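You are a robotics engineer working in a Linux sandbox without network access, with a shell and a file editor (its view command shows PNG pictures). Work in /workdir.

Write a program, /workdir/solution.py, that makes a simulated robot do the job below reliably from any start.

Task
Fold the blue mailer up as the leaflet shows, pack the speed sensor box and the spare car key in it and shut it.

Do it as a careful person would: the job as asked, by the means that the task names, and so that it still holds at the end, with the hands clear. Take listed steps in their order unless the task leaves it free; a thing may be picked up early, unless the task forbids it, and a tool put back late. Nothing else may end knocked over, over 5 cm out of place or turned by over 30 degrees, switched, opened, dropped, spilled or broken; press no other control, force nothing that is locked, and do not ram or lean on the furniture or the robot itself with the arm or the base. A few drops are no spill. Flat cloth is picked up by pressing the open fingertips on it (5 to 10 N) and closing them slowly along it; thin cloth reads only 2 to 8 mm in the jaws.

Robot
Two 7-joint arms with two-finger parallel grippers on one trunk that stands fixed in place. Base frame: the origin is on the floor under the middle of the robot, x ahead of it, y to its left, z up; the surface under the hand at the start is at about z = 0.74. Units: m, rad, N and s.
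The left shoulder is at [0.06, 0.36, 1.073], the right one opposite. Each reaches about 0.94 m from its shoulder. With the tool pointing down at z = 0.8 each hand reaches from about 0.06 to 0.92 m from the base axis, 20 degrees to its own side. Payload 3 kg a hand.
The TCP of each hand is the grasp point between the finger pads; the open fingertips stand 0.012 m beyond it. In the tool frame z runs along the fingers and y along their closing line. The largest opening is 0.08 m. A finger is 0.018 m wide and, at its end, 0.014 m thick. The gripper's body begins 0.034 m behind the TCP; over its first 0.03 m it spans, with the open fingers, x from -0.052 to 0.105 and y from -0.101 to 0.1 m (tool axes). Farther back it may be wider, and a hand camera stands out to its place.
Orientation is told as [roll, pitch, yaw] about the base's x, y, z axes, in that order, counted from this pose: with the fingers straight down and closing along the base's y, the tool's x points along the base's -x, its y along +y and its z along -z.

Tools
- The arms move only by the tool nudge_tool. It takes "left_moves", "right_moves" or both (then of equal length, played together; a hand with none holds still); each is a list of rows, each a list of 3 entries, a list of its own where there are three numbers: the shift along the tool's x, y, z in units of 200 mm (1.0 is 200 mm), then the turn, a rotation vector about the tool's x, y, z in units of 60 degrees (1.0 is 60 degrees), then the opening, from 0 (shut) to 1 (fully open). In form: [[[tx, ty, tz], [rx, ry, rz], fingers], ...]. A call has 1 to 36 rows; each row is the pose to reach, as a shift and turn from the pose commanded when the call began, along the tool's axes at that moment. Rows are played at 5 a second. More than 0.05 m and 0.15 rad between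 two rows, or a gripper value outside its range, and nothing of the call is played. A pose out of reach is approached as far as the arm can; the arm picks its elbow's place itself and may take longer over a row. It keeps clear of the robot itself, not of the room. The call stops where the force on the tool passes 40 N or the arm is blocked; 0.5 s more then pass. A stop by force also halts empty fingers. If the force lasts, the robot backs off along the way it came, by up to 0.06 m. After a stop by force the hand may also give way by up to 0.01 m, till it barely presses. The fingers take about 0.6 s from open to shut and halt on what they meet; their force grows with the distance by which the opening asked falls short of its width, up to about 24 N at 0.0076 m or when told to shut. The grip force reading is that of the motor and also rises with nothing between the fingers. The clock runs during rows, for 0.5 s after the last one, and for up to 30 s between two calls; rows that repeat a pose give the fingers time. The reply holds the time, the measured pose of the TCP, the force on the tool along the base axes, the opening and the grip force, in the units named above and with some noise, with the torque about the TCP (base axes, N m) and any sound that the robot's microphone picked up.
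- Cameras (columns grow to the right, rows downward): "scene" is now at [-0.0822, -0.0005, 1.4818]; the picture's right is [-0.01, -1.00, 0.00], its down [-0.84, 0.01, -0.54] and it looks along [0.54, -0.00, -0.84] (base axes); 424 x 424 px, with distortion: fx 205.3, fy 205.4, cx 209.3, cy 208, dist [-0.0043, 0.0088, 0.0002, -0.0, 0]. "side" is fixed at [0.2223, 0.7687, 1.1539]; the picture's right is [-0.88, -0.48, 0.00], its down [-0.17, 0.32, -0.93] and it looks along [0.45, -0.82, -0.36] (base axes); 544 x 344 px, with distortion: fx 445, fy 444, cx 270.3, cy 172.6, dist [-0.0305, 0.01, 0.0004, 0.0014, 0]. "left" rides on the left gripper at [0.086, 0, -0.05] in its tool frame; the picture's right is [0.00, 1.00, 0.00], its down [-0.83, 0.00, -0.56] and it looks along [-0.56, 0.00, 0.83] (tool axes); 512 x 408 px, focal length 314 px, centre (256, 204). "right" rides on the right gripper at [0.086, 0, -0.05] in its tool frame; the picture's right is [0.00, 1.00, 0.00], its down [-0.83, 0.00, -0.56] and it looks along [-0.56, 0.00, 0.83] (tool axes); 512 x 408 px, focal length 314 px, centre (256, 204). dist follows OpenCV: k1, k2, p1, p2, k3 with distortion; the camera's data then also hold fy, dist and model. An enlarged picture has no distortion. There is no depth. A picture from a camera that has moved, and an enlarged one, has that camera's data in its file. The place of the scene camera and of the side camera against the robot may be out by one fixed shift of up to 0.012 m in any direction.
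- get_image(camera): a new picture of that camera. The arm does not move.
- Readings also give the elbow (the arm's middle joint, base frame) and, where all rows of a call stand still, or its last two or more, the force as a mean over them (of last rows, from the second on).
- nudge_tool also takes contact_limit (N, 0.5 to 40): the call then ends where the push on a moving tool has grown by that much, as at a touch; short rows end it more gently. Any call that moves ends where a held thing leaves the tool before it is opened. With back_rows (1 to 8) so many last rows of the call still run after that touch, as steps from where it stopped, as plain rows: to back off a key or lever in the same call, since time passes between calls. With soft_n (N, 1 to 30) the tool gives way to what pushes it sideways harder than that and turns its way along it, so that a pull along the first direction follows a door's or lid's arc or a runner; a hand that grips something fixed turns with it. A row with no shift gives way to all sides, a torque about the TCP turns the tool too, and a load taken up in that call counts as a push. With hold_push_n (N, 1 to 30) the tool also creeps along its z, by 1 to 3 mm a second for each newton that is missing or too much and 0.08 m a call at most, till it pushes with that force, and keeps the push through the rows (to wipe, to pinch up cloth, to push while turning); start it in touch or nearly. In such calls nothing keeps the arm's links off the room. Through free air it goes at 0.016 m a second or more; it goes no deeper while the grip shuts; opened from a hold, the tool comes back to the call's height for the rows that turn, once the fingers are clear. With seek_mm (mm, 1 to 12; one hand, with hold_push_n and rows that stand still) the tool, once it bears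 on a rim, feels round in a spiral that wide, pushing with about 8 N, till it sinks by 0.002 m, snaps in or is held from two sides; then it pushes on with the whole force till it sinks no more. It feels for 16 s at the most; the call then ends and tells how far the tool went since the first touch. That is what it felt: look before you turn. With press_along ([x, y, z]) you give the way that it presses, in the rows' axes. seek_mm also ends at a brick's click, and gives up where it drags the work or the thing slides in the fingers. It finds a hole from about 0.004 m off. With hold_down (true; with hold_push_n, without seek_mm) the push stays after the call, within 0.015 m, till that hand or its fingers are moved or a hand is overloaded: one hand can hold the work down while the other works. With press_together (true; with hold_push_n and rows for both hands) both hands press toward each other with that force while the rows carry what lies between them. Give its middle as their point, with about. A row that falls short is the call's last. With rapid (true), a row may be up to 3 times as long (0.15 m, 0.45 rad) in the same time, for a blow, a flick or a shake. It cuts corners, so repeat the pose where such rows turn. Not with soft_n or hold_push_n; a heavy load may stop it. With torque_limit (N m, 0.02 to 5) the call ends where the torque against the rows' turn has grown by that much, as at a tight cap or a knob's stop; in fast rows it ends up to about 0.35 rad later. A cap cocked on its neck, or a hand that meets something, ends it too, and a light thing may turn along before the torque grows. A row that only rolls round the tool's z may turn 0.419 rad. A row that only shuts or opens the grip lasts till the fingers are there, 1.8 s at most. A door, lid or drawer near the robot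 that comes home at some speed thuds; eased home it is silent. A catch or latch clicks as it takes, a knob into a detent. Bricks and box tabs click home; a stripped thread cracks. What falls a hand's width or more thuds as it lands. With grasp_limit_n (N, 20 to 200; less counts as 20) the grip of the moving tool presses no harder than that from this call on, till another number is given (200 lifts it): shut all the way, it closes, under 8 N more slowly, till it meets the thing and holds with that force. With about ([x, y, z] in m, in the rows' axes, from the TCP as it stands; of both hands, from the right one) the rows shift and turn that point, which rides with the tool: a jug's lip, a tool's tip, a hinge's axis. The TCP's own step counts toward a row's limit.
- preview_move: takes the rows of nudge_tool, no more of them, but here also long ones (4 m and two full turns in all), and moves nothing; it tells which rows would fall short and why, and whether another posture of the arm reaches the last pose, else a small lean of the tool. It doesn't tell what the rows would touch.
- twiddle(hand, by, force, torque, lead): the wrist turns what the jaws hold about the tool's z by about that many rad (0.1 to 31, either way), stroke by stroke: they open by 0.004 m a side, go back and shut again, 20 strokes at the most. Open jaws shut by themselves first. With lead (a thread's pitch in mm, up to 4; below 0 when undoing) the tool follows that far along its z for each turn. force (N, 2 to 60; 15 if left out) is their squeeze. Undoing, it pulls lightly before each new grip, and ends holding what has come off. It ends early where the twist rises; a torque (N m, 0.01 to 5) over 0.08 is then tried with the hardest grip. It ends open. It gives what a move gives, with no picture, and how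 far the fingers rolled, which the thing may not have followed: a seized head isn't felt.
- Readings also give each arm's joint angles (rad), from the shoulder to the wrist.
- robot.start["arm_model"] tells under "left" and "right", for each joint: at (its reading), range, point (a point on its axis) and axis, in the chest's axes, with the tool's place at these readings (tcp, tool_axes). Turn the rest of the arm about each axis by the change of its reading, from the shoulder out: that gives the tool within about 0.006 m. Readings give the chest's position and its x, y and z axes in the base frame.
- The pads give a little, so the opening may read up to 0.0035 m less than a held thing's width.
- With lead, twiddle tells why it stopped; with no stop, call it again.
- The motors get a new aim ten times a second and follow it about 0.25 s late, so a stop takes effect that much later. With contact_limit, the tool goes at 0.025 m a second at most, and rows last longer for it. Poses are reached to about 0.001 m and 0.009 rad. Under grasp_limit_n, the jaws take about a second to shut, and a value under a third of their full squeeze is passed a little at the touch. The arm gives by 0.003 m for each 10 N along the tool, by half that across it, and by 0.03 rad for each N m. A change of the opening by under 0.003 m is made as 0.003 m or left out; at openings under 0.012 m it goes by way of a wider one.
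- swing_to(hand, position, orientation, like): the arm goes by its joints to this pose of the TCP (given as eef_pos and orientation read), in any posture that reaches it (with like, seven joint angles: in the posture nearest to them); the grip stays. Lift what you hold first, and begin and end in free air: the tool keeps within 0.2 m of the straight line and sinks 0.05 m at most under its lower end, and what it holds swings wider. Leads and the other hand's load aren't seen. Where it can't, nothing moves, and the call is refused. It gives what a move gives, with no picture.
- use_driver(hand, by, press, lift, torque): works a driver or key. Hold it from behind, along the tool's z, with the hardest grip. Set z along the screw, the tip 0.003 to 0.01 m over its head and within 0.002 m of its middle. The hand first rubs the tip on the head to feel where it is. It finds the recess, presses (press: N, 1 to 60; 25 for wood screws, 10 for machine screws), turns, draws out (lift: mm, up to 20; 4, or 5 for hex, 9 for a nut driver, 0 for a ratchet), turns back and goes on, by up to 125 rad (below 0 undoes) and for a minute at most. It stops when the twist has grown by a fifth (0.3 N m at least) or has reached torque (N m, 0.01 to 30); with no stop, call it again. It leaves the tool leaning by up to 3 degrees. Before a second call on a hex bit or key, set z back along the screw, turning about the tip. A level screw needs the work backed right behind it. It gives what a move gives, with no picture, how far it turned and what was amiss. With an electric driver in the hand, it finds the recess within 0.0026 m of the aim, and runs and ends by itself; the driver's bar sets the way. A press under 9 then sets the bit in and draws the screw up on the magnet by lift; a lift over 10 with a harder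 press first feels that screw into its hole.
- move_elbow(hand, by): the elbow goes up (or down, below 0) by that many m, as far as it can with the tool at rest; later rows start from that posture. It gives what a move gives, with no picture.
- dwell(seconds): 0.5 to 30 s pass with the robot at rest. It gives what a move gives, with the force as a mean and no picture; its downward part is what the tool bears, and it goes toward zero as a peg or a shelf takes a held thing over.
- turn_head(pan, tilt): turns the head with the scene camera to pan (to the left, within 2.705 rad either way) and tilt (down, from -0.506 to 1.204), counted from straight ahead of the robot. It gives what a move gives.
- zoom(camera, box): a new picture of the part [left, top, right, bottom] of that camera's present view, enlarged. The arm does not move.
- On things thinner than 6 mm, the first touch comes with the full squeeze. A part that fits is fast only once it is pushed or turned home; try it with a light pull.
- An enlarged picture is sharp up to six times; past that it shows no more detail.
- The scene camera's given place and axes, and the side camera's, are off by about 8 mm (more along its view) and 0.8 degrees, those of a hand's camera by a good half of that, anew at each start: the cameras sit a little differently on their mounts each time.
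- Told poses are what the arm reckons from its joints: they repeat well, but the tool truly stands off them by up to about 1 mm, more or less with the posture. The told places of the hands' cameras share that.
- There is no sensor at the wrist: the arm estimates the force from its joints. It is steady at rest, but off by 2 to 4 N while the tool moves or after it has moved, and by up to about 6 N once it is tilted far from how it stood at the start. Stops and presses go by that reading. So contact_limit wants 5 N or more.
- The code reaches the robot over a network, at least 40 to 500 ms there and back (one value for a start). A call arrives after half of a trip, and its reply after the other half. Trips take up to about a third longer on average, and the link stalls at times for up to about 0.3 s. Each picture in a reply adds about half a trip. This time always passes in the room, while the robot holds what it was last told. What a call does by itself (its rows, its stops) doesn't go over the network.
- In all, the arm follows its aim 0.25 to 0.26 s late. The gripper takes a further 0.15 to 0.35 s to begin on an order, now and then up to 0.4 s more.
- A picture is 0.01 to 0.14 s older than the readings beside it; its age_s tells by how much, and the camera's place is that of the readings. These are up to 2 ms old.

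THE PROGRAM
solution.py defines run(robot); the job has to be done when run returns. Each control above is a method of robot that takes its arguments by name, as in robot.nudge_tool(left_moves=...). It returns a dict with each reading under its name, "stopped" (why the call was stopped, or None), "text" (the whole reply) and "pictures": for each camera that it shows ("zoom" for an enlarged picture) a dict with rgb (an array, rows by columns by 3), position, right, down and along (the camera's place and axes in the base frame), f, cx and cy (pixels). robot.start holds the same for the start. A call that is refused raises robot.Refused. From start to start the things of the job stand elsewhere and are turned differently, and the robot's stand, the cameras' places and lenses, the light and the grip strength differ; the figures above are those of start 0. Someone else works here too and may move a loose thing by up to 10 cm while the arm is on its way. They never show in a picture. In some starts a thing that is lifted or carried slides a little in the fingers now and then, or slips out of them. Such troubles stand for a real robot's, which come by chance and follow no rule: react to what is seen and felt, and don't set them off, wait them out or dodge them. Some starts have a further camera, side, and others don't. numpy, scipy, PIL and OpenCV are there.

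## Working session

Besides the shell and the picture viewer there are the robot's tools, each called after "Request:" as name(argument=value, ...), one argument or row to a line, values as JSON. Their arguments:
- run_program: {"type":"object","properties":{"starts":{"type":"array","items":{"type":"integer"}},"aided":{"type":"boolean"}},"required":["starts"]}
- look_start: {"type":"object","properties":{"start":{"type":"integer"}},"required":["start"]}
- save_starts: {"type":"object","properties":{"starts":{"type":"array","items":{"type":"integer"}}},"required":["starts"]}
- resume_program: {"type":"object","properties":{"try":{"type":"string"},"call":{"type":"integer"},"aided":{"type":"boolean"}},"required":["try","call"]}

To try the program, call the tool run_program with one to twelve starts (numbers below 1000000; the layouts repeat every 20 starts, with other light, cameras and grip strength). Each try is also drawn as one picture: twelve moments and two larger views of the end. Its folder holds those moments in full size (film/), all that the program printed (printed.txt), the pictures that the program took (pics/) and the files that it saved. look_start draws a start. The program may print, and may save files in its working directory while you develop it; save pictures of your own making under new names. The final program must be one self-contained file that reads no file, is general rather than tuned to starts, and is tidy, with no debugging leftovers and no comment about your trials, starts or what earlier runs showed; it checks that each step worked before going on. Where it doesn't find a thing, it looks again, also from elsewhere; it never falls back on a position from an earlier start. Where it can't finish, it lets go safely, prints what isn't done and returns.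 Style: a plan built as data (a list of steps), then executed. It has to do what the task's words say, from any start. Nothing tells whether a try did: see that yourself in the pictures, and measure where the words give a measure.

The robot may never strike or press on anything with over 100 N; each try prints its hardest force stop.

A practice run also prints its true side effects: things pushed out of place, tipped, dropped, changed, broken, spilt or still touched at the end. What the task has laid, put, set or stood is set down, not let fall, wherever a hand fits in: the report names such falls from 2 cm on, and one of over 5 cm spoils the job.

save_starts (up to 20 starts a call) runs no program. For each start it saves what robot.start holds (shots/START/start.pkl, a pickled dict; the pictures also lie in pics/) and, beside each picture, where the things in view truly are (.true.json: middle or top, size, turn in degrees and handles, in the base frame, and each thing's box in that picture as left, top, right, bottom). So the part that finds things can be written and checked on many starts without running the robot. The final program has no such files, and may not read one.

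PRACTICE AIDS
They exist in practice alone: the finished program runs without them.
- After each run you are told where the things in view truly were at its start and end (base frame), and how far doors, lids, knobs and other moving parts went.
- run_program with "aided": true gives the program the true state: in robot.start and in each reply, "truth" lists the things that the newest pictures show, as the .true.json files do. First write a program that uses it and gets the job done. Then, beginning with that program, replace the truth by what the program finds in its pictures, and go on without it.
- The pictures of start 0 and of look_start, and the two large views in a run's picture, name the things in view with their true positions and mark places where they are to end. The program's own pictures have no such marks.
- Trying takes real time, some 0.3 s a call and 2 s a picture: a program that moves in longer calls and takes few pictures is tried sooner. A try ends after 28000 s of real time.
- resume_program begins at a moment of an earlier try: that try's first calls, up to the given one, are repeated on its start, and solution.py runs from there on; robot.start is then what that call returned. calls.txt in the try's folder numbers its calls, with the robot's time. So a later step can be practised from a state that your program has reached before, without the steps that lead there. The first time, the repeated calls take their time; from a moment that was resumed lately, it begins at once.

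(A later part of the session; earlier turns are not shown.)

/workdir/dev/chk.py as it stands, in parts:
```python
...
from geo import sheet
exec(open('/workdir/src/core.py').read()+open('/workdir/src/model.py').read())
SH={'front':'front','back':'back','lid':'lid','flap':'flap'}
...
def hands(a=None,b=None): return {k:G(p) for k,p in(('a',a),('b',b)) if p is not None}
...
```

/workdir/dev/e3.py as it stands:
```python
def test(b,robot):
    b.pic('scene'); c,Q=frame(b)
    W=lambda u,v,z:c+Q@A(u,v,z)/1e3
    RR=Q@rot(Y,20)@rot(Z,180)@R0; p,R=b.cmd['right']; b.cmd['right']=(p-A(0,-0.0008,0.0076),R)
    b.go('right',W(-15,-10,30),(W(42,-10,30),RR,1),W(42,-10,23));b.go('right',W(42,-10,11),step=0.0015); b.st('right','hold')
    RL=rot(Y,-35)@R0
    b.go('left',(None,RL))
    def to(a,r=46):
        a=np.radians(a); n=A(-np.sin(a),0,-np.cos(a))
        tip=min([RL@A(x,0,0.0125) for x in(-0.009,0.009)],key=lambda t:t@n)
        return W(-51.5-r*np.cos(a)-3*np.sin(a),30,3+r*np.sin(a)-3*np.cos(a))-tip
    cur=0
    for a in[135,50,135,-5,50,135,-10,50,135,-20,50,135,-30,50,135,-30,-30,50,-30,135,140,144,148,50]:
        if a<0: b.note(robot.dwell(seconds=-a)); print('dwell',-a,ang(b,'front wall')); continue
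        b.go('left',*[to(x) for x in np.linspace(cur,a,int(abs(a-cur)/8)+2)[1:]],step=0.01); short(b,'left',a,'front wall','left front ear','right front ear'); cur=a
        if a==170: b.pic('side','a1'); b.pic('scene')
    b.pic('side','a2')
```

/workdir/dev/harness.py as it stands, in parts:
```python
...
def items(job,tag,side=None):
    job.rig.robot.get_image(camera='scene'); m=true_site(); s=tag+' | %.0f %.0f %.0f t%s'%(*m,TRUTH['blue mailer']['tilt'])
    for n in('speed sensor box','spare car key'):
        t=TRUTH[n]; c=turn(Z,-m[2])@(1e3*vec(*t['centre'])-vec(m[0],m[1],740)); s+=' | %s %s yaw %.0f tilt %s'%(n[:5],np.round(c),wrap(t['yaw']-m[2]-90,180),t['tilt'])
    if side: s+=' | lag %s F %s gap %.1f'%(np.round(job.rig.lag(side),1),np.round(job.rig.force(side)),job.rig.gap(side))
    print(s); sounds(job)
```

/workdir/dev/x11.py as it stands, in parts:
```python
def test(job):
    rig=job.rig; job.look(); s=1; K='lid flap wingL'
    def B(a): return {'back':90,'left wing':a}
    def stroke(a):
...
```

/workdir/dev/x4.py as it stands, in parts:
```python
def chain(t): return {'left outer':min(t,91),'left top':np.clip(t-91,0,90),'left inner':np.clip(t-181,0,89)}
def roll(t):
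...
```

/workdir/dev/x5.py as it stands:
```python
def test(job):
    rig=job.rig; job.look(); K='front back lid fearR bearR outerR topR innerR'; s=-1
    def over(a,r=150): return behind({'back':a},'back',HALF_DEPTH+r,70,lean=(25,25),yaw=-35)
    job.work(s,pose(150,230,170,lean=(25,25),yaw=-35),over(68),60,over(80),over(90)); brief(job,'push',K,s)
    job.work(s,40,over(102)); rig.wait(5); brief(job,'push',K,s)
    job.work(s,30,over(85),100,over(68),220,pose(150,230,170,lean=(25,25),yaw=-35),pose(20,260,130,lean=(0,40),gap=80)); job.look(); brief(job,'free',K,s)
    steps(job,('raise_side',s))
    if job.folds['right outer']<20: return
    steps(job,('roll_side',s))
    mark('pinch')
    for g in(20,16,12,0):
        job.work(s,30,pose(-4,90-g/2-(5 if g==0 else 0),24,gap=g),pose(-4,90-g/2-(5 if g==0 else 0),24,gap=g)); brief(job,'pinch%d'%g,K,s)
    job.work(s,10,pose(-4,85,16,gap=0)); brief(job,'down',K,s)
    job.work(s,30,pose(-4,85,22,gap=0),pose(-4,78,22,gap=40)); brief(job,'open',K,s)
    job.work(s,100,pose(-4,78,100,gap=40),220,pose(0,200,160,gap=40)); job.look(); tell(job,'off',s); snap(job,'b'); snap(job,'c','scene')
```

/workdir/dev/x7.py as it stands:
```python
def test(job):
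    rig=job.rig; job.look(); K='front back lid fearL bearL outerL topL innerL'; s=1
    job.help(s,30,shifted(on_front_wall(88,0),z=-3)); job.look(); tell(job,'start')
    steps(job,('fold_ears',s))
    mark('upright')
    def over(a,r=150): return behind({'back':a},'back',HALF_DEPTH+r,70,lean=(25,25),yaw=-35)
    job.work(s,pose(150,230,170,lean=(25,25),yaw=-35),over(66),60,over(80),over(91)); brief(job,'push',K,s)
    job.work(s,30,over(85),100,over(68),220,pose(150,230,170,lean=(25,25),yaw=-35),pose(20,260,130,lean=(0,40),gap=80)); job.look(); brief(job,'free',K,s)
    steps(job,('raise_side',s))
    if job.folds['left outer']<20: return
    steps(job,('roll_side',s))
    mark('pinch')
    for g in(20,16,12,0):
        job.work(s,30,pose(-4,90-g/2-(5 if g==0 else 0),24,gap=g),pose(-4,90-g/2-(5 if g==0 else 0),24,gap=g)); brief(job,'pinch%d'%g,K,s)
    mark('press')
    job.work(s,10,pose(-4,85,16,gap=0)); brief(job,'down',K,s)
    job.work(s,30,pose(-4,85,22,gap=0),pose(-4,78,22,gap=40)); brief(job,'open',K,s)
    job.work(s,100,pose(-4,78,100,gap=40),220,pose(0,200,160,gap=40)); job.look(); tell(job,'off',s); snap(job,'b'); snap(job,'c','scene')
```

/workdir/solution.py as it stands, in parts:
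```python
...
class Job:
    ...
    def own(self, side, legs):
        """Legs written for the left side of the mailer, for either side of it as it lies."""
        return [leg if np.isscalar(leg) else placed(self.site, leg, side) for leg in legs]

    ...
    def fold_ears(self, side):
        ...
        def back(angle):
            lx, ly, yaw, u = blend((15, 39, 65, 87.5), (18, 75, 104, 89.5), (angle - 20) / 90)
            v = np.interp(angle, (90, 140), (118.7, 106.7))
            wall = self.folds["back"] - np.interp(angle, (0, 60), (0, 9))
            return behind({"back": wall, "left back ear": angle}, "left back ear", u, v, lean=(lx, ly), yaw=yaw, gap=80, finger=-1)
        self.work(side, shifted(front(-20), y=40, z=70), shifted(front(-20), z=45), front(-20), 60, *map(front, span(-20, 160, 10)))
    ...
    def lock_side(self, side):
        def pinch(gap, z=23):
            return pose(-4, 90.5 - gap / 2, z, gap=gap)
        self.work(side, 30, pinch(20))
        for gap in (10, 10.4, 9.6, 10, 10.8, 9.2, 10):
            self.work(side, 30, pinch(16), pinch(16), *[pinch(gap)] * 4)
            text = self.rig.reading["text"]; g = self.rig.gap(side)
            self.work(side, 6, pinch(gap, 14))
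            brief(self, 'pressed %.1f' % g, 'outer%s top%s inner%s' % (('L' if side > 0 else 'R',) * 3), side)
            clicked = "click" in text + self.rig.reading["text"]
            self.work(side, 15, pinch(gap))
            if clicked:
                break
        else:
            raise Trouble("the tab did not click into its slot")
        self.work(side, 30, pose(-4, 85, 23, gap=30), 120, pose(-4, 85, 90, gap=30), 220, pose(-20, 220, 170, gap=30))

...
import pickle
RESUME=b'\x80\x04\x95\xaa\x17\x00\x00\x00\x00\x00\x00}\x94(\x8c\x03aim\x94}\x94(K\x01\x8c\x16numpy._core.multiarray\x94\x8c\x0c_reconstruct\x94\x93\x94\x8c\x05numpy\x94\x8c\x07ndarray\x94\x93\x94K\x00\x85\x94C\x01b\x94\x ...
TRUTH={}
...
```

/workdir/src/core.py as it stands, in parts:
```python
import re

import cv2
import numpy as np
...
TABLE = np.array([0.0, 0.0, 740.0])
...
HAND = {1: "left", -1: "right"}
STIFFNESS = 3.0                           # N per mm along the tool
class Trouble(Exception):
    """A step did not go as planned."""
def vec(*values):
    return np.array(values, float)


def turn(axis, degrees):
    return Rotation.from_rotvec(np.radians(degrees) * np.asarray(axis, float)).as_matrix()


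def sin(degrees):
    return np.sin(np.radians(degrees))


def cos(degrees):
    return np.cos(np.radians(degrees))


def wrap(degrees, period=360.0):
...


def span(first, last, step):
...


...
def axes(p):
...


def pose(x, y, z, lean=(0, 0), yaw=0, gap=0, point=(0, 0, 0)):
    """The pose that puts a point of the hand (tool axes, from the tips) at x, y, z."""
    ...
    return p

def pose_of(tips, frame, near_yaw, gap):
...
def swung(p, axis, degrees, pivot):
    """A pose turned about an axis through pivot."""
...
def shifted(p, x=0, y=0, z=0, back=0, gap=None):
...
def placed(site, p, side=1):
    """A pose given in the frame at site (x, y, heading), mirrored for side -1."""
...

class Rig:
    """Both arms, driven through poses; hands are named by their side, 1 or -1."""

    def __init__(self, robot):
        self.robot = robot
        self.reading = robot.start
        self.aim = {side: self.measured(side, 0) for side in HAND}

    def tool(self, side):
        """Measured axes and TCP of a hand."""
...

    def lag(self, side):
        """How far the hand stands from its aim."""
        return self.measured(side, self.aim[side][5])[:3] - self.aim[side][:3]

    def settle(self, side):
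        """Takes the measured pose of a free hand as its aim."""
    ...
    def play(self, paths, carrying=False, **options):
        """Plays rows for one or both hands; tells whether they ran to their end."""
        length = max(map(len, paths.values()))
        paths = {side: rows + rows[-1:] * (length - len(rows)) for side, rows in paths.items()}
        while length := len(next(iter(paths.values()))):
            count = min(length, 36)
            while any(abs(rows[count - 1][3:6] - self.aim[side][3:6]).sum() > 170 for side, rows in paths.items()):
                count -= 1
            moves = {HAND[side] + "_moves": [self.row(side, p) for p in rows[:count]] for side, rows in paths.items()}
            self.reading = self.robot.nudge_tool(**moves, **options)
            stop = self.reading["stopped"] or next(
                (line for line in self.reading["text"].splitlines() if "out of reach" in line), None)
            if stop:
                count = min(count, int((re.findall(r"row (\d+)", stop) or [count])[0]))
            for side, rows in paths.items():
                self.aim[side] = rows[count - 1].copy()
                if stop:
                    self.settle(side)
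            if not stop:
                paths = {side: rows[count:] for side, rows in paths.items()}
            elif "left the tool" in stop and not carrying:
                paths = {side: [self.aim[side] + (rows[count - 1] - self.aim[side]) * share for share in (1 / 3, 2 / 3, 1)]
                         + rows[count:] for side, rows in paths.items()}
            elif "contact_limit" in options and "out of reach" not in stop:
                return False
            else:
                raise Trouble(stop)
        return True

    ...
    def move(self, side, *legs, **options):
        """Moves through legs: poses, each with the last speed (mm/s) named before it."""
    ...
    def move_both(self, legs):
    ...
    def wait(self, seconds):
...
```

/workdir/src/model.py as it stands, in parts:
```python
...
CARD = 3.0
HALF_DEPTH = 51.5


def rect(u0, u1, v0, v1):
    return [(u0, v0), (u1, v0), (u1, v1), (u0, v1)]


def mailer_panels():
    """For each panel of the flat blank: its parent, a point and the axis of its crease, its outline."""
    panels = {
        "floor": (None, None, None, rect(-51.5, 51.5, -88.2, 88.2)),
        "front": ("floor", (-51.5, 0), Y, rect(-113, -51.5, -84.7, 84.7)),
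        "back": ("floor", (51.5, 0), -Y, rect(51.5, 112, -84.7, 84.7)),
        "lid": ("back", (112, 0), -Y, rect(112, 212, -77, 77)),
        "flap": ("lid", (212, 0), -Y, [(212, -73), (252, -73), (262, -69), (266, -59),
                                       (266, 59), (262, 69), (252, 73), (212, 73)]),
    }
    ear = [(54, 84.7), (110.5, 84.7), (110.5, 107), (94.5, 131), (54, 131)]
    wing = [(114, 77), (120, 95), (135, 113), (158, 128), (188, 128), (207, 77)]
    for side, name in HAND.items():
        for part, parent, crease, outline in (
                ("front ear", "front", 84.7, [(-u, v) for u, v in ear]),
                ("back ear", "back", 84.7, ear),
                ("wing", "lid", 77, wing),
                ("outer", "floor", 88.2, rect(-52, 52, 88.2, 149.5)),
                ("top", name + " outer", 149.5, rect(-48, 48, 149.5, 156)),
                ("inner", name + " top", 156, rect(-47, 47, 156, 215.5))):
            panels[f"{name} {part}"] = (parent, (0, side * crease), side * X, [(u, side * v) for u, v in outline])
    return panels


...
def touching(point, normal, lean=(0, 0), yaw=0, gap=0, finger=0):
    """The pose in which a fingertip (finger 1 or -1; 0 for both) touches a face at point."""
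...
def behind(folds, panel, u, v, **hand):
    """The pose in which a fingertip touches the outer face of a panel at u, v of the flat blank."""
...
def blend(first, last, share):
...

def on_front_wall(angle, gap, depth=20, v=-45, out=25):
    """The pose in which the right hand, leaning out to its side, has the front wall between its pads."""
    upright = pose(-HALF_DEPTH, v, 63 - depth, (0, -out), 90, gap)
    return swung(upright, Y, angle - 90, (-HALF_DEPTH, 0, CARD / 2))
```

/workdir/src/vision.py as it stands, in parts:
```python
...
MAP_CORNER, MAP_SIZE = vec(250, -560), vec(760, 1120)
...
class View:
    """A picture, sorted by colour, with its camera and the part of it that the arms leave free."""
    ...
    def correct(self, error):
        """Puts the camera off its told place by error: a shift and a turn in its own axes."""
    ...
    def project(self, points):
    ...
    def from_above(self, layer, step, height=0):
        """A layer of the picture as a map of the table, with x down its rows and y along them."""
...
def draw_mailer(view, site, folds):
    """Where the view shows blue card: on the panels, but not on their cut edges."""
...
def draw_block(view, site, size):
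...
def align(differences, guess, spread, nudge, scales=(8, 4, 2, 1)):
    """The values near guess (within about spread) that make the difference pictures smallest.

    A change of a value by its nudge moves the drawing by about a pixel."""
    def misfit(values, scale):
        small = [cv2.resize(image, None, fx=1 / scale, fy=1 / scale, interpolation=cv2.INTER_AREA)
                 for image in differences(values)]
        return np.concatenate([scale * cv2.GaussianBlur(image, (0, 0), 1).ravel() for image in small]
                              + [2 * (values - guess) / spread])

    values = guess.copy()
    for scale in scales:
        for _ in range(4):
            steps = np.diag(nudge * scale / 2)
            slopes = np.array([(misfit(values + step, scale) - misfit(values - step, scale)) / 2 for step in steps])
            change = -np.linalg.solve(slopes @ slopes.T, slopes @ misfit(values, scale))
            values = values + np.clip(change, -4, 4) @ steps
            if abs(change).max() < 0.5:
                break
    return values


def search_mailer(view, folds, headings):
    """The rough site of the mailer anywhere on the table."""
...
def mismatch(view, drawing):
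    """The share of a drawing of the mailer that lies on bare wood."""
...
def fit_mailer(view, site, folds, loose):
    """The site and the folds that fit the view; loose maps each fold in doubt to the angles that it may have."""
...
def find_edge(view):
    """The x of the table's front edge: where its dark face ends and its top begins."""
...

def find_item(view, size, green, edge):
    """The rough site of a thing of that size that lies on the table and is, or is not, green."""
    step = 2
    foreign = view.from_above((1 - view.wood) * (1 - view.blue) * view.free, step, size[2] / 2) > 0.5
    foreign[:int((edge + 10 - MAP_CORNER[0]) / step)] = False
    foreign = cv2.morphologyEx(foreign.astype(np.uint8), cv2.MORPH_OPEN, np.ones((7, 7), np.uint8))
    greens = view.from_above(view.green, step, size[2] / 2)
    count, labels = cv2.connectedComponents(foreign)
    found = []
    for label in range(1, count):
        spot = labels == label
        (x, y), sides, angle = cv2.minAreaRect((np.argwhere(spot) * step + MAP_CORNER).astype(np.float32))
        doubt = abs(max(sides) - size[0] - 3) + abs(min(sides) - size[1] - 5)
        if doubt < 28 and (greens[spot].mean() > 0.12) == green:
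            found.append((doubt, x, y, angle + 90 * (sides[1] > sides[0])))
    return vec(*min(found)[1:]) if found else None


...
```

```bash
cd /workdir && cp -r src keep/src_049 && python3 - <<'E'
s=open('src/core.py').read()
s=s.replace('''    def lag(self, side):''','''    def limbs(self):
        """Capsules (end, end, radius) that cover both arms."""
        for side, name in HAND.items():
            frame, tcp = self.tool(side)
            jaw = self.gap(side) / 2 + 7
            for first, last, radius in (((0, jaw, 0), (0, jaw, -30), 22), ((0, -jaw, 0), (0, -jaw, -30), 22),
                                        ((0, -80, -65), (0, 80, -65), 48), ((86, 0, -55), (0, 0, -110), 42),
                                        ((0, 0, -130), (0, 0, -290), 72)):
                yield tcp + frame @ first, tcp + frame @ last, radius
            yield tcp - 230 * frame[:, 2], 1000 * vec(*self.reading[name + "_elbow"]) - TABLE, 105

    def lag(self, side):''')
s=s.replace("import re\n","import re\nfrom collections import namedtuple\n")
open('src/core.py','w').write(s)

s=open('src/vision.py').read()
s=s[:s.index('def find_item')]+'''def find_item(view, item, edge):
    """The site of an item that the view shows on the table or in the mailer, else None."""
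    step, height = 2, item.size[2] / 2
    foreign = (1 - view.wood) * (1 - view.blue)
    spots = view.from_above(foreign * view.free, step, height) > 0.5
    spots[:int((edge + 10 - MAP_CORNER[0]) / step)] = False
    spots = cv2.morphologyEx(spots.astype(np.uint8), cv2.MORPH_OPEN, np.ones((7, 7), np.uint8))
    green, dark = view.from_above(view.green, step, height), view.from_above(view.light < 70, step, height)
    count, labels = cv2.connectedComponents(spots)
    found = []
    for label in range(1, count):
        spot = labels == label
        (x, y), sides, angle = cv2.minAreaRect((np.argwhere(spot) * step + MAP_CORNER).astype(np.float32))
        doubt = abs(max(sides) - item.size[0] - 3) + abs(min(sides) - item.size[1] - 5)
        colour = "green" if green[spot].mean() > 0.12 else "black" if dark[spot].mean() > 0.4 else None
        if doubt < 28 and colour == item.colour:
            found.append((doubt, x, y, angle + 90 * (sides[1] > sides[0])))
    if not found:
        return None
    return align(lambda site: [(draw_block(view, site, item.size) - foreign) * view.free],
                 vec(*min(found)[1:]), vec(20, 20, 20), vec(1, 1, 1.5), (4, 2, 1))


def calibrate(views, sites):
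    """How each camera sits off its told place, from its views of the flat blank and the sites seen in them."""
    cameras, site = list(views), sites["left"]
    guess = [site] + [vec(*views[name][0].frame @ (*(site - sites[name])[:2], 0), 0, 0, 0) for name in cameras]
    spread = [vec(20, 20, 5)] + [vec(6, 6, 8, 0.6, 0.6, 0.6) * (2 if name == "scene" else 1) for name in cameras]
    nudge = [vec(1, 1, 0.4)] + [vec(1, 1, 3, 0.1, 0.1, 0.4) for name in cameras]
    drawings = {}

    def differences(values):
        for name, error in zip(cameras, values[3:].reshape(-1, 6)):
            key = (name, *values[:3], *error)
            for view in views[name]:
                view.correct(error)
            if key not in drawings:
                drawings[key] = [(draw_mailer(view, values[:3], {}) - view.blue) * view.free for view in views[name]]
            yield from drawings[key]

    values = align(differences, *map(np.concatenate, (guess, spread, nudge)))
    if max(abs(image).mean() for image in differences(values)) > 0.025:
        raise Trouble("the cameras disagree on where the blank lies")
    return values[:3], dict(zip(cameras, values[3:].reshape(-1, 6)))
'''
open('src/vision.py','w').write(s)

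s=open('src/model.py').read()
s=s.replace("\n\n\n\ndef on_front_wall","\n\n\ndef on_front_wall")
s=s.replace('''HALF_DEPTH = 51.5
''','''HALF_DEPTH = 51.5
CENTROID = vec(55, 0)                     # of the flat blank

Item = namedtuple("Item", "name size colour")
SENSOR = Item("speed sensor box", (100, 40, 20), "green")
KEY = Item("spare car key", (68, 36, 16), "black")
''')
s+='''

def spot(site, point):
    """Where a point of the frame at site lies on the table."""
    return site[:2] + turn(Z, site[2])[:2, :2] @ point


def within(site, point):
    """Where a point of the table lies in the frame at site."""
    return (point[:2] - site[:2]) @ turn(Z, site[2])[:2, :2]


def apart(site, other):
    """How far two sites differ, in mm at 100 mm from their middle."""
    return np.linalg.norm(site[:2] - other[:2]) + 100 * abs(np.radians(wrap(site[2] - other[2])))
'''
open('src/model.py','w').write(s)
E
sed -i 's/        spot = labels == label/        patch = labels == label/; s/np.argwhere(spot)/np.argwhere(patch)/; s/green\[spot\]/green[patch]/; s/dark\[spot\]/dark[patch]/' src/vision.py
cat > src/steps.py <<'E'

# ---------------------------------------------------------------- the work
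class Job:
    """The steps of the job and what is known of the mailer.

    Poses are written for the left hand working on the left side while the right one
    helps; side -1 mirrors them."""

    def __init__(self, robot):
        self.robot = robot
        self.rig = Rig(robot)
        self.errors = {name: np.zeros(6) for name in ("scene", *HAND.values())}
        self.scene = None                 # a whole picture of the scene camera
        self.edge = None                  # x of the table's front edge
        self.site = None                  # x, y and heading of the mailer
        self.folds = {}                   # angles of the creases that have been worked
        self.locked = set()               # creases that can't move any more
        self.anchor = None                # the site as the helping hand holds it
        self.held = None                  # the wall that it holds, and the working side
        self.items = {}                   # where the items were last seen

    # -- looking

    def scene_view(self, x, y, z, radius):
        """An enlarged view of the scene camera round a point."""
        whole, point = View(self.scene, self.errors["scene"]), vec(x, y, z)
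        size = len(whole.blue)
        half = np.clip(radius * self.scene["f"] / np.linalg.norm(point - whole.eye), size / 12 + 1, size / 2)
        corner = np.clip(whole.project(point) - half, 0, size - 2 * half)
        box = [int(value) for value in (*corner, *(corner.astype(int) + int(2 * half)))]
        picture = self.robot.zoom(camera="scene", box=box)["pictures"]["zoom"]
        return View(picture, self.errors["scene"], self.rig.limbs())

    def hand_view(self, side):
        """The view of a hand's camera, without the part that shows its fingers."""
        picture = self.robot.get_image(camera=HAND[side])["pictures"][HAND[side]]
        return View(picture, self.errors[HAND[side]], rows=int(picture["cy"] + 0.24 * picture["f"]))

    def view_from(self, side, x, y, yaw):
        """Takes a hand's camera to where it has that point of the table in the middle of its view."""
        self.rig.move(side, pose(*spot(vec(x, y, yaw), (-110, 0)), 300, yaw=yaw, gap=80))
        return self.hand_view(side)

    def locate(self, folds, headings):
        """Searches the whole table for the mailer."""
        view = self.scene_view(600, 0, 0, 480)
        site = fit_mailer(view, search_mailer(view, folds, headings), folds, {})[0]
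        return site, view

    def look(self, doubtful=()):
        """Measures the site and the folds; those named may have any angle."""
        loose = {name: () for name in self.folds if name not in self.locked}
        loose.update({name: span(-20, 120, 5) for name in doubtful})
        for again in (False, True):
            if again:
                self.site = self.locate(self.folds, self.site[2] + span(-48, 48, 6))[0]
            flat = self.folds.get("back", 0) < 60
            view = self.scene_view(*spot(self.site, (50 if flat else 20, 0)), 40 if flat else 70, 255 if flat else 235)
            site, folds = fit_mailer(view, self.site, self.folds, loose)
            if mismatch(view, draw_mailer(view, site, folds)) < 0.03:
                self.site, self.folds = site, folds
                return
        raise Trouble("the mailer does not look as it should")

    def find(self, item):
        """The site of an item; it is searched with the scene camera, then with those of the hands."""
        first = 1 if item in self.items and self.items[item][1] > 0 or item is SENSOR else -1
        for close in (False, True):
            for side in (first, -first):
                if close:
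                    view = self.view_from(side, self.edge + 200, side * 300, 0)
                    self.rest(side)
                else:
                    view = self.scene_view(self.edge + 200, side * 250, 0, 330)
                site = find_item(view, item, self.edge)
                if site is not None:
                    self.items[item] = site
                    return site
        raise Trouble(f"the {item.name} is not to be seen")

    def survey(self):
        """Finds the blank and the table's edge, and learns from the blank how the cameras sit."""
        def aside(side):
            return [pose(330, side * 540, 280, gap=80)]

        self.errors = {name: np.zeros(6) for name in self.errors}
        self.rig.move_both({side: aside(side) for side in HAND})
        self.robot.turn_head(pan=0.0, tilt=0.85)
        self.scene = self.robot.get_image(camera="scene")["pictures"]["scene"]
        self.site, table = self.locate({}, range(0, 360, 6))
        middle = spot(self.site, CENTROID)
        views = {name: [] for name in self.errors}
        views["scene"].append(self.scene_view(*middle, 0, 280))
        for side, name in HAND.items():
            views[name] += [self.view_from(side, *middle, side * yaw) for yaw in (10, -100)]
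            self.rig.move(side, *aside(side))
        views["scene"].append(self.scene_view(*middle, 0, 280))
        sites = {name: search_mailer(own[0], {}, self.site[2] + span(-3, 3, 1)) for name, own in views.items()}
        self.site, self.errors = calibrate(views, sites)
        table.correct(self.errors["scene"])
        self.edge = find_edge(table)

    # -- moving about the mailer

    def work(self, side, *legs, **options):
        return self.rig.move(side, *legs_at(self.site, side, legs), **options)

    def help(self, side, *legs, **options):
        return self.rig.move(-side, *legs_at(self.anchor if self.held else self.site, side, legs), **options)

    def both(self, side, work, help):
        self.rig.move_both({side: legs_at(self.site, side, work),
                            -side: legs_at(self.anchor if self.held else self.site, side, help)})

    def rest(self, *sides):
        """Takes free hands to their places beside the mailer, out of the scene camera's way."""
        self.rig.move_both({side: [pose(self.edge + 100, side * 340, 200, gap=40)] for side in sides})
        for side in sides:
            self.rig.settle(side)

    def lean_on(self, side, p, force):
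        """The helping hand comes down on the card at pose p and holds it to the table."""
        self.help(side, shifted(p, z=25), 60, shifted(p, z=4), 7.5, shifted(p, z=-force / STIFFNESS))

    def lift_off(self, hand, height):
        p = self.rig.aim[hand]
        self.rig.move(hand, 40, shifted(p, z=12), 220, shifted(p, z=height))

    def hold_front(self, side):
        """The helping hand takes the front wall and stands it upright."""
        if self.held == ("front", side):
            return
        self.let_go()
        angle = self.folds["front"]
        self.help(side, pose(-40, -240, 190, yaw=45, gap=40), shifted(on_front_wall(angle, 40), z=60),
                  120, on_front_wall(angle, 40), on_front_wall(angle, 0))
        self.grasped("front", side, 0.3, 6)
        self.stand_front(side)

    def stand_front(self, side):
        self.folds["front"] = 90 if self.locked else 88
        upright = on_front_wall(self.folds["front"], 0)
        self.help(side, 40, shifted(upright, z=1), 7.5, shifted(upright, z=-3))

    def hold_side(self, side):
        """The helping hand takes the side wall on its own side; its body backs the lid."""
        if self.held == ("side", side):
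            return
        self.let_go()
        self.help(side, shifted(SIDE_GRIP, y=-70, back=110), shifted(SIDE_GRIP, back=60), 100, SIDE_GRIP,
                  shifted(SIDE_GRIP, gap=0), 7.5, shifted(SIDE_GRIP, z=-2, gap=0))
        self.grasped("side", side, 2, 14)

    def grasped(self, wall, side, least, most):
        self.held, self.anchor = (wall, side), self.site.copy()
        if not least < self.rig.gap(-side) < most:
            raise Trouble(f"the {wall} wall is not between the fingers")

    def let_go(self):
        """The helping hand, if it holds a wall, leaves it."""
        if not self.held:
            return
        wall, side = self.held
        if wall == "front":
            free = on_front_wall(90 if self.locked else 85, 40)
            self.help(side, 20, shifted(free, gap=0), free, 220, shifted(free, z=70), pose(-60, -220, 190, yaw=45, gap=40))
        else:
            self.help(side, shifted(SIDE_GRIP, gap=0), SIDE_GRIP, 120, shifted(SIDE_GRIP, back=60), 220, pose(-60, -240, 190))
        self.held = None
        self.rest(-side)
        self.look()

    # -- making room

    def pick(self, item, grip_at, width):
        """Takes an item just off the table, with the grip that grip_at gives for its site and the hand."""
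        site = self.find(item)
        side = 1 if site[1] > self.site[1] else -1
        self.rest(side)
        for _ in range(4):
            self.rig.move(side, shifted(grip_at(site, side), z=130))
            seen = find_item(self.hand_view(side), item, self.edge)
            if seen is None:
                self.rest(side)
                site = self.find(item)
                continue
            moved, site = np.linalg.norm(seen[:2] - site[:2]) > 15, seen
            if not moved:
                break
        else:
            raise Trouble(f"the {item.name} does not lie still")
        grip = grip_at(site, side)
        self.rig.move(side, shifted(grip, z=30), 60, grip, shifted(grip, gap=0))
        self.rig.move(side, 40, shifted(grip, z=10, gap=0), carrying=True)
        if not width - 7 < self.rig.gap(side) < width + 3:
            raise Trouble(f"the {item.name} is not between the fingers")
        return side

    def put_aside(self, item, x, yaw):
        """Lays an item, turned to yaw, where neither the blank nor the hands will come."""
        def across(site, side):
            return pose(*site[:2], 8, yaw=wrap(site[2] + side * 30, 180) - side * 30, gap=70)

        side = self.pick(item, across, item.size[1])
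        down = pose(self.edge + x, side * 440, 8, yaw=-side * yaw)
        self.rig.move(side, 150, shifted(down, z=10), 20, shifted(down, z=0.5), carrying=True)
        self.rig.move(side, shifted(down, gap=70), 120, shifted(down, z=40, gap=70), 220, shifted(down, z=130, gap=70))
        seen = find_item(self.hand_view(side), item, self.edge)
        self.rest(side)
        if seen is None or np.linalg.norm(seen[:2] - down[:2]) > 30:
            raise Trouble(f"the {item.name} does not lie aside")

    def place_blank(self):
        """Slides the blank till its front wall hangs over the table's edge and its lid points away."""
        goal = vec(self.edge + 50, -10, 0)
        self.rest(*HAND)
        for _ in range(6):
            self.look()
            if apart(self.site, goal) < 8:
                return
            self.slide_toward(goal)
            self.rest(*HAND)
        raise Trouble("the blank does not come to the table's edge")

    def slide_toward(self, goal):
        """One stroke with the shut fingers of both hands in opposite inner corners of the blank."""
        heading = wrap(self.site[2])
        strokes = []
        for diagonal in (1, -1):
            slant = wrap(heading - 23 * diagonal, 180)
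            if abs(slant) <= 70:
                strokes.append((abs(end := np.clip(0, heading - slant - 70, heading - slant + 70)), end, diagonal))
        _, end, diagonal = min(strokes)
        flip = np.sign(spot(self.site, (62 * diagonal, 146))[1] - self.site[1])

        def pin(site, side, slack, z=0):
            c, s = abs(cos(site[2])), abs(sin(site[2]))
            corner = vec(diagonal * (55 + 6 * c + 11 * s + slack), 134 + 6 * s + 11 * c + slack)
            return pose(*spot(site, side * flip * corner), z)

        def hub(angle):
            return vec(*spot(vec(self.edge + 160, goal[1], angle), -CENTROID), angle)

        start = vec(*self.site[:2], heading)
        self.rig.move_both({side: [pin(start, side, 20, 60)] for side in HAND})
        self.look()
        if apart(self.site, start) > 10:
            return
        stations = [start, *map(hub, span(heading, end, 6))] + ([] if end else [goal])
        route = [site for first, last in zip(stations, stations[1:])
                 for site in np.linspace(first, last, int(apart(first, last) / 20) + 2)[1:]]
        self.rig.move_both({side: [100, pin(start, side, 20, 5), 10, pin(start, side, 20), 30, pin(start, side, 1),
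                                   220, *(pin(site, side, 1) for site in route),
                                   40, pin(route[-1], side, 8), 220, pin(route[-1], side, 8, 60)] for side in HAND})
        self.site = route[-1]

    # -- folding

    def raise_back(self):
        """One hand rocks the blank on the table's edge; the other gets under the lid and lifts the back wall by it."""
        def fork(u, v, z):
            return pose(u, v, z, lean=(0, 50), gap=80, point=(0, 40, 0))

        def under(angle, r=187):
            off = 11 + 3 * cos(angle)
            return fork(HALF_DEPTH + r * cos(angle) + off * sin(angle), 56 - min(angle, 90) / 10,
                        1.5 + r * sin(angle) - off * cos(angle))

        overhang = 103 - (self.site[0] - self.edge)
        tip = pose(-103, -40, 10, lean=(-10, 0))
        hold = touching(vec(-10, 0, CARD), Z, lean=(-25, 0), gap=80)
        self.both(1, [fork(238, 130, 70), fork(238, 100, 25)], [shifted(tip, z=30), 60, tip])
        self.help(1, 15, shifted(tip, z=-8.5 - 0.19 * overhang))
        self.work(1, 80, fork(238, 58, 25), fork(238, 56, 32))
        self.help(1, 30, tip, 220, shifted(tip, z=40), shifted(hold, z=45))
        self.lean_on(1, hold, 18)
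        self.work(1, 120, *map(under, span(14, 105, 8)), 160, *map(under, span(105, 38, 10)), 220, shifted(under(38), y=100))
        self.lift_off(-1, 50)
        self.rest(*HAND)

    def fold_front(self):
        """The front wall is taken from below and bent well past upright, so that it springs back to near there."""
        def under(angle, r=48):
            return pose(-HALF_DEPTH - r * cos(angle) - 3 * sin(angle), 55, 1.5 + r * sin(angle) - 3 * cos(angle),
                        lean=(-35, 0), gap=80, point=(-8, -47, -1))

        hold = touching(vec(5, -40, CARD), Z, lean=(12, 0), gap=70)
        self.both(1, [pose(0, 220, 140, gap=80), pose(-70, 170, 100, lean=(-15, 0), gap=80)], [shifted(hold, z=40)])
        self.lean_on(1, hold, 26)
        self.work(1, shifted(under(-12), x=-35, z=50), 100, shifted(under(-12), x=-30), under(-12),
                  50, *map(under, span(-12, 139, 8)))
        self.rig.wait(5)
        self.work(1, 90, *map(under, span(139, 60, 10)), 220, shifted(under(60), x=-15, z=40), pose(-70, 180, 130, gap=80))
        self.lift_off(-1, 110)
        self.rest(*HAND)

    def fold_back(self):
        def over(angle, r=200):
            return behind({"back": angle}, "back", HALF_DEPTH + r, 40, lean=(np.interp(angle, (95, 135), (0, 32)), 0))

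        hold = touching(vec(0, -175, CARD), Z, lean=(0, -15), yaw=90, gap=70)
        self.help(1, shifted(hold, z=100))
        self.lean_on(1, hold, 25)
        angle = self.folds["back"]
        start = shifted(over(angle - 12), x=22)
        self.work(1, pose(start[0] - 60, 200, 260), pose(start[0], 55, 250), start,
                  120, *map(over, span(angle, 140, 8)), over(137, 50), 20, *[over(a, 50) for a in span(145, 160, 5)])
        self.rig.wait(5)
        self.work(1, 40, over(130, 50), 160, over(130), *map(over, span(130, 70, 8)),
                  220, shifted(over(70), z=55), pose(60, 200, 260))
        self.lift_off(-1, 100)
        self.rest(*HAND)

    def move_in(self):
        """Draws the mailer by its front wall from the edge onto the table."""
        self.hold_front(1)
        lifted = shifted(on_front_wall(83, 0), z=2)
        self.help(1, 60, lifted)
        self.site = self.anchor = vec(self.edge + 165, 0, 0)
        self.help(1, 80, lifted, carrying=True)
        self.stand_front(1)

    def fold_ears(self, side):
        def front(angle):
            lean, yaw, u, v = blend((20, 0, 75.5, 118.7), (35, -20, 85.5, 114.7), (angle - 60) / 60)
            return behind({"front": 88, "left front ear": angle}, "left front ear", -u, v, lean=(0, lean), yaw=yaw)

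        def back(angle):
            *lean, yaw, u = blend((15, 39, 65, 87.5), (18, 75, 104, 89.5), (angle - 20) / 90)
            wall = self.folds["back"] - np.interp(angle, (0, 60), (0, 9))
            return behind({"back": wall, "left back ear": angle}, "left back ear", u,
                          np.interp(angle, (90, 140), (118.7, 106.7)), lean=lean, yaw=yaw, gap=80, finger=-1)

        self.hold_front(side)
        self.work(side, shifted(front(-20), y=40, z=70), shifted(front(-20), z=45), front(-20), 60, *map(front, span(-20, 160, 10)))
        self.rig.wait(5)
        self.work(side, 100, *map(front, span(160, 60, 15)), 220, shifted(front(60), y=40, z=40),
                  shifted(back(-35), y=50, z=20), 120, back(-35), 60, *map(back, span(-35, 160, 10)))
        self.rig.wait(5)
        self.work(side, 100, *map(back, span(160, 60, 15)), 220, shifted(back(60), y=60, z=40))
        self.rest(side)

    def stand_back(self, side):
        """Pushes the back wall upright again, so that its ears stay under the side walls' tops."""
        def over(angle):
            return behind({"back": angle}, "back", HALF_DEPTH + 200, 40)

        self.hold_front(side)
        start = min(self.folds["back"] - 8, 70)
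        self.work(side, pose(130, 200, 270), shifted(over(start), z=65), over(start), 80, *map(over, span(start, 91, 8)),
                  40, over(84), 220, shifted(over(84), x=10, z=50), pose(60, 200, 260))
        self.rest(side)

    def fold_side(self, side):
        self.hold_front(side)
        self.raise_side(side)
        self.roll_side(side)
        self.lock_side(side)
        self.rest(side)

    def raise_side(self, side):
        """The helper tips the mailer a little, so that a finger gets under the side wall and lifts it."""
        def under(angle):
            return behind({"left outer": angle}, "left inner", -20, 200, lean=(0, 50), gap=80, finger=1)

        low = pose(-20, 200, 25, lean=(0, 50), gap=80, point=(0, 40, 0))
        level = on_front_wall(88, 0)
        self.work(side, pose(20, 260, 130, lean=(0, 40), gap=80))
        self.both(side, [shifted(low, y=45, z=50), shifted(low, y=40)], [40, level, swung(level, X, 8, (0, -130, 0))])
        self.work(side, 100, low)
        self.help(side, 40, shifted(level, z=1), 7.5, shifted(level, z=-3))
        self.work(side, 100, *map(under, span(16, 90, 8)), 150, *map(under, span(90, 36, 12)), shifted(under(36), y=40))

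    def roll_side(self, side):
        """Rolls the side wall up, over the ears and down inside."""
        def chain(t):
            return {"left outer": min(t, 91), "left top": np.clip(t - 91, 0, 90), "left inner": np.clip(t - 181, 0, 89)}

        def roll(t):
            lean = np.interp(t, (181, 250), (22, 0))
            hand = dict(lean=(0, lean), finger=-1)
            shut = behind(chain(max(t, 181)), "left inner", -4, 196, **hand)
            return behind(chain(t), "left inner", -4, 196, gap=(92 - shut[1]) / cos(lean), **hand)

        self.work(side, shifted(roll(30), y=20, z=20), 100, roll(30), 60, *map(roll, span(30, 95, 10)))
        self.help(side, 20, shifted(on_front_wall(90, 0), z=-3))
        self.folds["front"] = 90
        self.work(side, 60, *map(roll, span(95, 250, 10)))

    def lock_side(self, side):
        """Pinches the double wall lightly and presses its top down till the tab clicks into the floor."""
        def pinch(gap, z=23):
            return pose(-4, 90.5 - gap / 2, z, gap=gap)

        self.work(side, 30, pinch(20))
        clicks = self.rig.clicks
        for gap in (10, 10.4, 9.6, 10, 10.8, 9.2, 10):
            self.work(side, 30, pinch(16), pinch(16), *[pinch(gap)] * 4, 6, pinch(gap, 14), 15, pinch(gap))
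            if self.rig.clicks > clicks:
                break
        self.work(side, 30, pose(-4, 85, 23, gap=30), 120, pose(-4, 85, 90, gap=30), 220, pose(-20, 220, 170, gap=30))
        if self.rig.clicks == clicks:
            raise Trouble("the tab did not click into its slot")
        held = {f"{HAND[side]} {part}": 90 for part in ("outer", "top", "inner", "front ear", "back ear")}
        self.folds.update(held, front=90, back=90)
        self.locked.update(held, ("front", "back"))

    # -- packing

    def pack_sensor(self):
        """The hand can't reach the floor, so the sensor box goes in slanted, one corner first."""
        def by_its_end(site, side):
            yaw = wrap(site[2], 180)
            return pose(*spot(vec(*site[:2], yaw), (-38, 0)), 8, yaw=yaw, gap=65)

        self.let_go()
        side = self.pick(SENSOR, by_its_end, 40)
        level = pose(0, 38, -2, yaw=-90)
        slant = turn(Z, -26.5) @ turn(X, 31) @ turn(Y, -37)
        down = pose_of(vec(-2, -8, 46.5) + slant @ level[:3], slant @ axes(level), -120, 0)
        self.work(side, 150, pose(-40, 300, 18, yaw=-90), shifted(down, x=-40, y=200, z=30), shifted(down, x=-40, y=170, z=80),
                  shifted(down, x=-30, z=80), 100, shifted(down, x=-8, z=25), 20, shifted(down, z=5), 7.5, down, carrying=True)
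        self.work(side, shifted(down, gap=48), shifted(down, gap=48), 25, shifted(down, back=20, gap=48),
                  150, shifted(down, back=90, gap=48), 220, pose(-20, 230, 190, yaw=-60, gap=48))
        self.rest(side)

    def settle_sensor(self, side):
        """Tilts the box, so that the sensor box slides to the back wall and leaves room for the key."""
        level = on_front_wall(90, 0)
        self.hold_front(side)
        tilts = [swung(level, Y, angle, (53, 0, 0)) for angle in span(3, 36, 8)]
        self.help(side, 60, *tilts, *tilts[-1:] * 4, *tilts[::-1], 10, level, carrying=True)
        self.let_go()

    def pack_key(self):
        def by_its_ends(site, side):
            return pose(*site[:2], 8, yaw=wrap(site[2] + 90, 180), gap=80)

        side = self.pick(KEY, by_its_ends, 68)
        down = pose(-22, 0, 20)
        self.work(side, 150, pose(-30, 240, 18), pose(-30, 160, 85), pose(-25, 0, 85), 100, shifted(down, z=15), 15, down,
                  carrying=True)
        self.work(side, shifted(down, gap=80), shifted(down, gap=80), 100, shifted(down, x=-5, z=80, gap=80),
                  220, pose(-30, 230, 150, gap=80))
        self.rest(side)

    # -- shutting

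    def fold_wing(self, side, hold):
        def stroke(angle):
            *lean, u = blend((23, 51, 172), (-43, 25, 176), (angle - 30) / 130)
            return behind({"back": 90, "left wing": angle}, "left wing", u, 117, lean=lean)

        hold(self, side)
        self.work(side, pose(40, 240, 150, lean=(15, 40)), shifted(stroke(-20), x=8, y=60), shifted(stroke(-20), x=8),
                  60, *map(stroke, span(-10, 168, 10)))
        self.rig.wait(5)
        self.work(side, 100, *map(stroke, span(168, 70, 12)), 220, shifted(stroke(70), y=70))
        self.rest(side)

    def fold_flap(self, side):
        def stroke(angle):
            return behind({"back": 90, "lid": 5, "flap": angle}, "flap", 254, 30, lean=(20, 20))

        self.hold_side(side)
        self.work(side, shifted(stroke(-25), x=10, y=150, z=10), shifted(stroke(-25), x=10), 60, *map(stroke, span(-15, 105, 10)))
        self.rig.wait(5)
        self.work(side, 100, *map(stroke, span(105, 40, 12)), 220, shifted(stroke(40), z=30), shifted(stroke(40), y=120, z=30))
        self.rest(side)

    def shut(self, side):
        """One finger swings the lid down while the other tucks the flap in; the helper backs the box."""
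        tuck = [pose(u, -15, z, lean=(lean, 0), yaw=-90, gap=gap) for u, z, lean, gap in (
            (80, 230, 0, 70), (75, 201, 0, 70), (61, 191, 0, 70), (26, 166, 0, 70), (3, 139, -1, 65), (-14, 113, -4, 51),
            (-14, 97, -7, 45), (-18.5, 83, -8, 40), (-21.5, 74, -8, 37), (-27, 68.5, -2, 42), (-38, 68.5, 0, 64))]
        self.let_go()
        stop = touching(vec(52, -70, 42), X, lean=(22, -36), yaw=90)
        self.both(side, [pose(40, 160, 260, yaw=-90, gap=70), tuck[0]],
                  [pose(40, -220, 120, lean=(10, -30), yaw=90), shifted(stop, x=20, y=-70, z=10), shifted(stop, x=15), 40, stop])
        self.work(side, 80, tuck[1], 40, *tuck[2:5], 30, *tuck[5:], 7.5, shifted(tuck[-1], z=-14))
        self.work(side, 40, shifted(tuck[-1], z=15), 220, shifted(tuck[-1], z=90), pose(0, 220, 200, yaw=-45, gap=70))
        self.help(side, 60, shifted(stop, x=15), 220, shifted(stop, x=20, y=-70, z=10), pose(0, -240, 200, yaw=45))
        self.rest(*HAND)


# A step: what it does, how, with which arguments, and the range in which it has to leave each fold.
Step = namedtuple("Step", "aim action arguments folds", defaults=((), {}))
PLAN = [
    Step("find the blank", Job.survey),
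    Step("lay the speed sensor box aside", Job.put_aside, (SENSOR, 210, 0)),
    Step("lay the spare car key aside", Job.put_aside, (KEY, 90, 90)),
    Step("slide the blank to the table's edge", Job.place_blank),
    Step("raise the back wall", Job.raise_back, (), {"back": (30, 100)}),
    Step("fold up the front wall", Job.fold_front, (), {"front": (65, 100)}),
    Step("fold up the back wall", Job.fold_back, (), {"back": (78, 105), "left back ear": (-30, 15), "right back ear": (-30, 15)}),
    Step("draw the mailer onto the table", Job.move_in, (), {"front": (80, 95)}),
    Step("fold in the left ears", Job.fold_ears, (1,), {"back": (55, 100), "left front ear": (78, 115), "left back ear": (78, 115)}),
    Step("fold in the right ears", Job.fold_ears, (-1,), {"back": (55, 100), "right front ear": (78, 115), "right back ear": (78, 115)}),
    Step("stand the back wall upright", Job.stand_back, (-1,), {"back": (85, 96)}),
    Step("fold over and lock the right wall", Job.fold_side, (-1,), {"right outer": (82, 98)}),
    Step("fold over and lock the left wall", Job.fold_side, (1,), {"left outer": (82, 98)}),
    Step("pack the speed sensor box", Job.pack_sensor),
    Step("settle it at the back wall", Job.settle_sensor, (1,)),
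    Step("pack the spare car key", Job.pack_key),
    Step("fold in the lid's left wing", Job.fold_wing, (1, Job.hold_front), {"lid": (-10, 15), "left wing": (85, 115)}),
    Step("fold in the lid's right wing", Job.fold_wing, (-1, Job.hold_side), {"right wing": (85, 115)}),
    Step("fold the tuck flap", Job.fold_flap, (-1,), {"flap": (40, 80)}),
    Step("shut the lid and tuck the flap in", Job.shut, (-1,), {"lid": (85, 98)}),
]


def carry_out(job, step):
    step.action(job, *step.arguments)
    if step.folds:
        job.look(step.folds)
    for name, (least, most) in step.folds.items():
        if not least <= job.folds[name] <= most:
            raise Trouble(f"the {name} stands at {job.folds[name]:.0f} degrees")
E
python3 - <<'E'
s=open('/workdir/src/core.py').read()
s=s.replace('''class Rig:''','''def legs_at(site, side, legs):
    """Poses placed at site, with the speeds between them left as they are."""
    return [leg if np.isscalar(leg) else placed(site, leg, side) for leg in legs]


class Rig:''')
s=s.replace('''        self.reading = robot.start
''','''        self.reading = robot.start
        self.clicks = 0
''')
s=s.replace('''            stop = self.reading["stopped"] or next(''','''            self.clicks += "heard: click" in self.reading["text"]
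            stop = self.reading["stopped"] or next(''')
open('/workdir/src/core.py','w').write(s)
s=open('/workdir/src/model.py').read()
s=s.replace('''def spot(site''','''SIDE_GRIP = pose(-18, -85, 44, lean=(-33, 0), gap=36)


def spot(site''')
open('/workdir/src/model.py','w').write(s)
E
grep -rh -i "heard" runs/04[1-3]*/printed.txt | sort | uniq -c | head
```

```text
      2     heard: click
```

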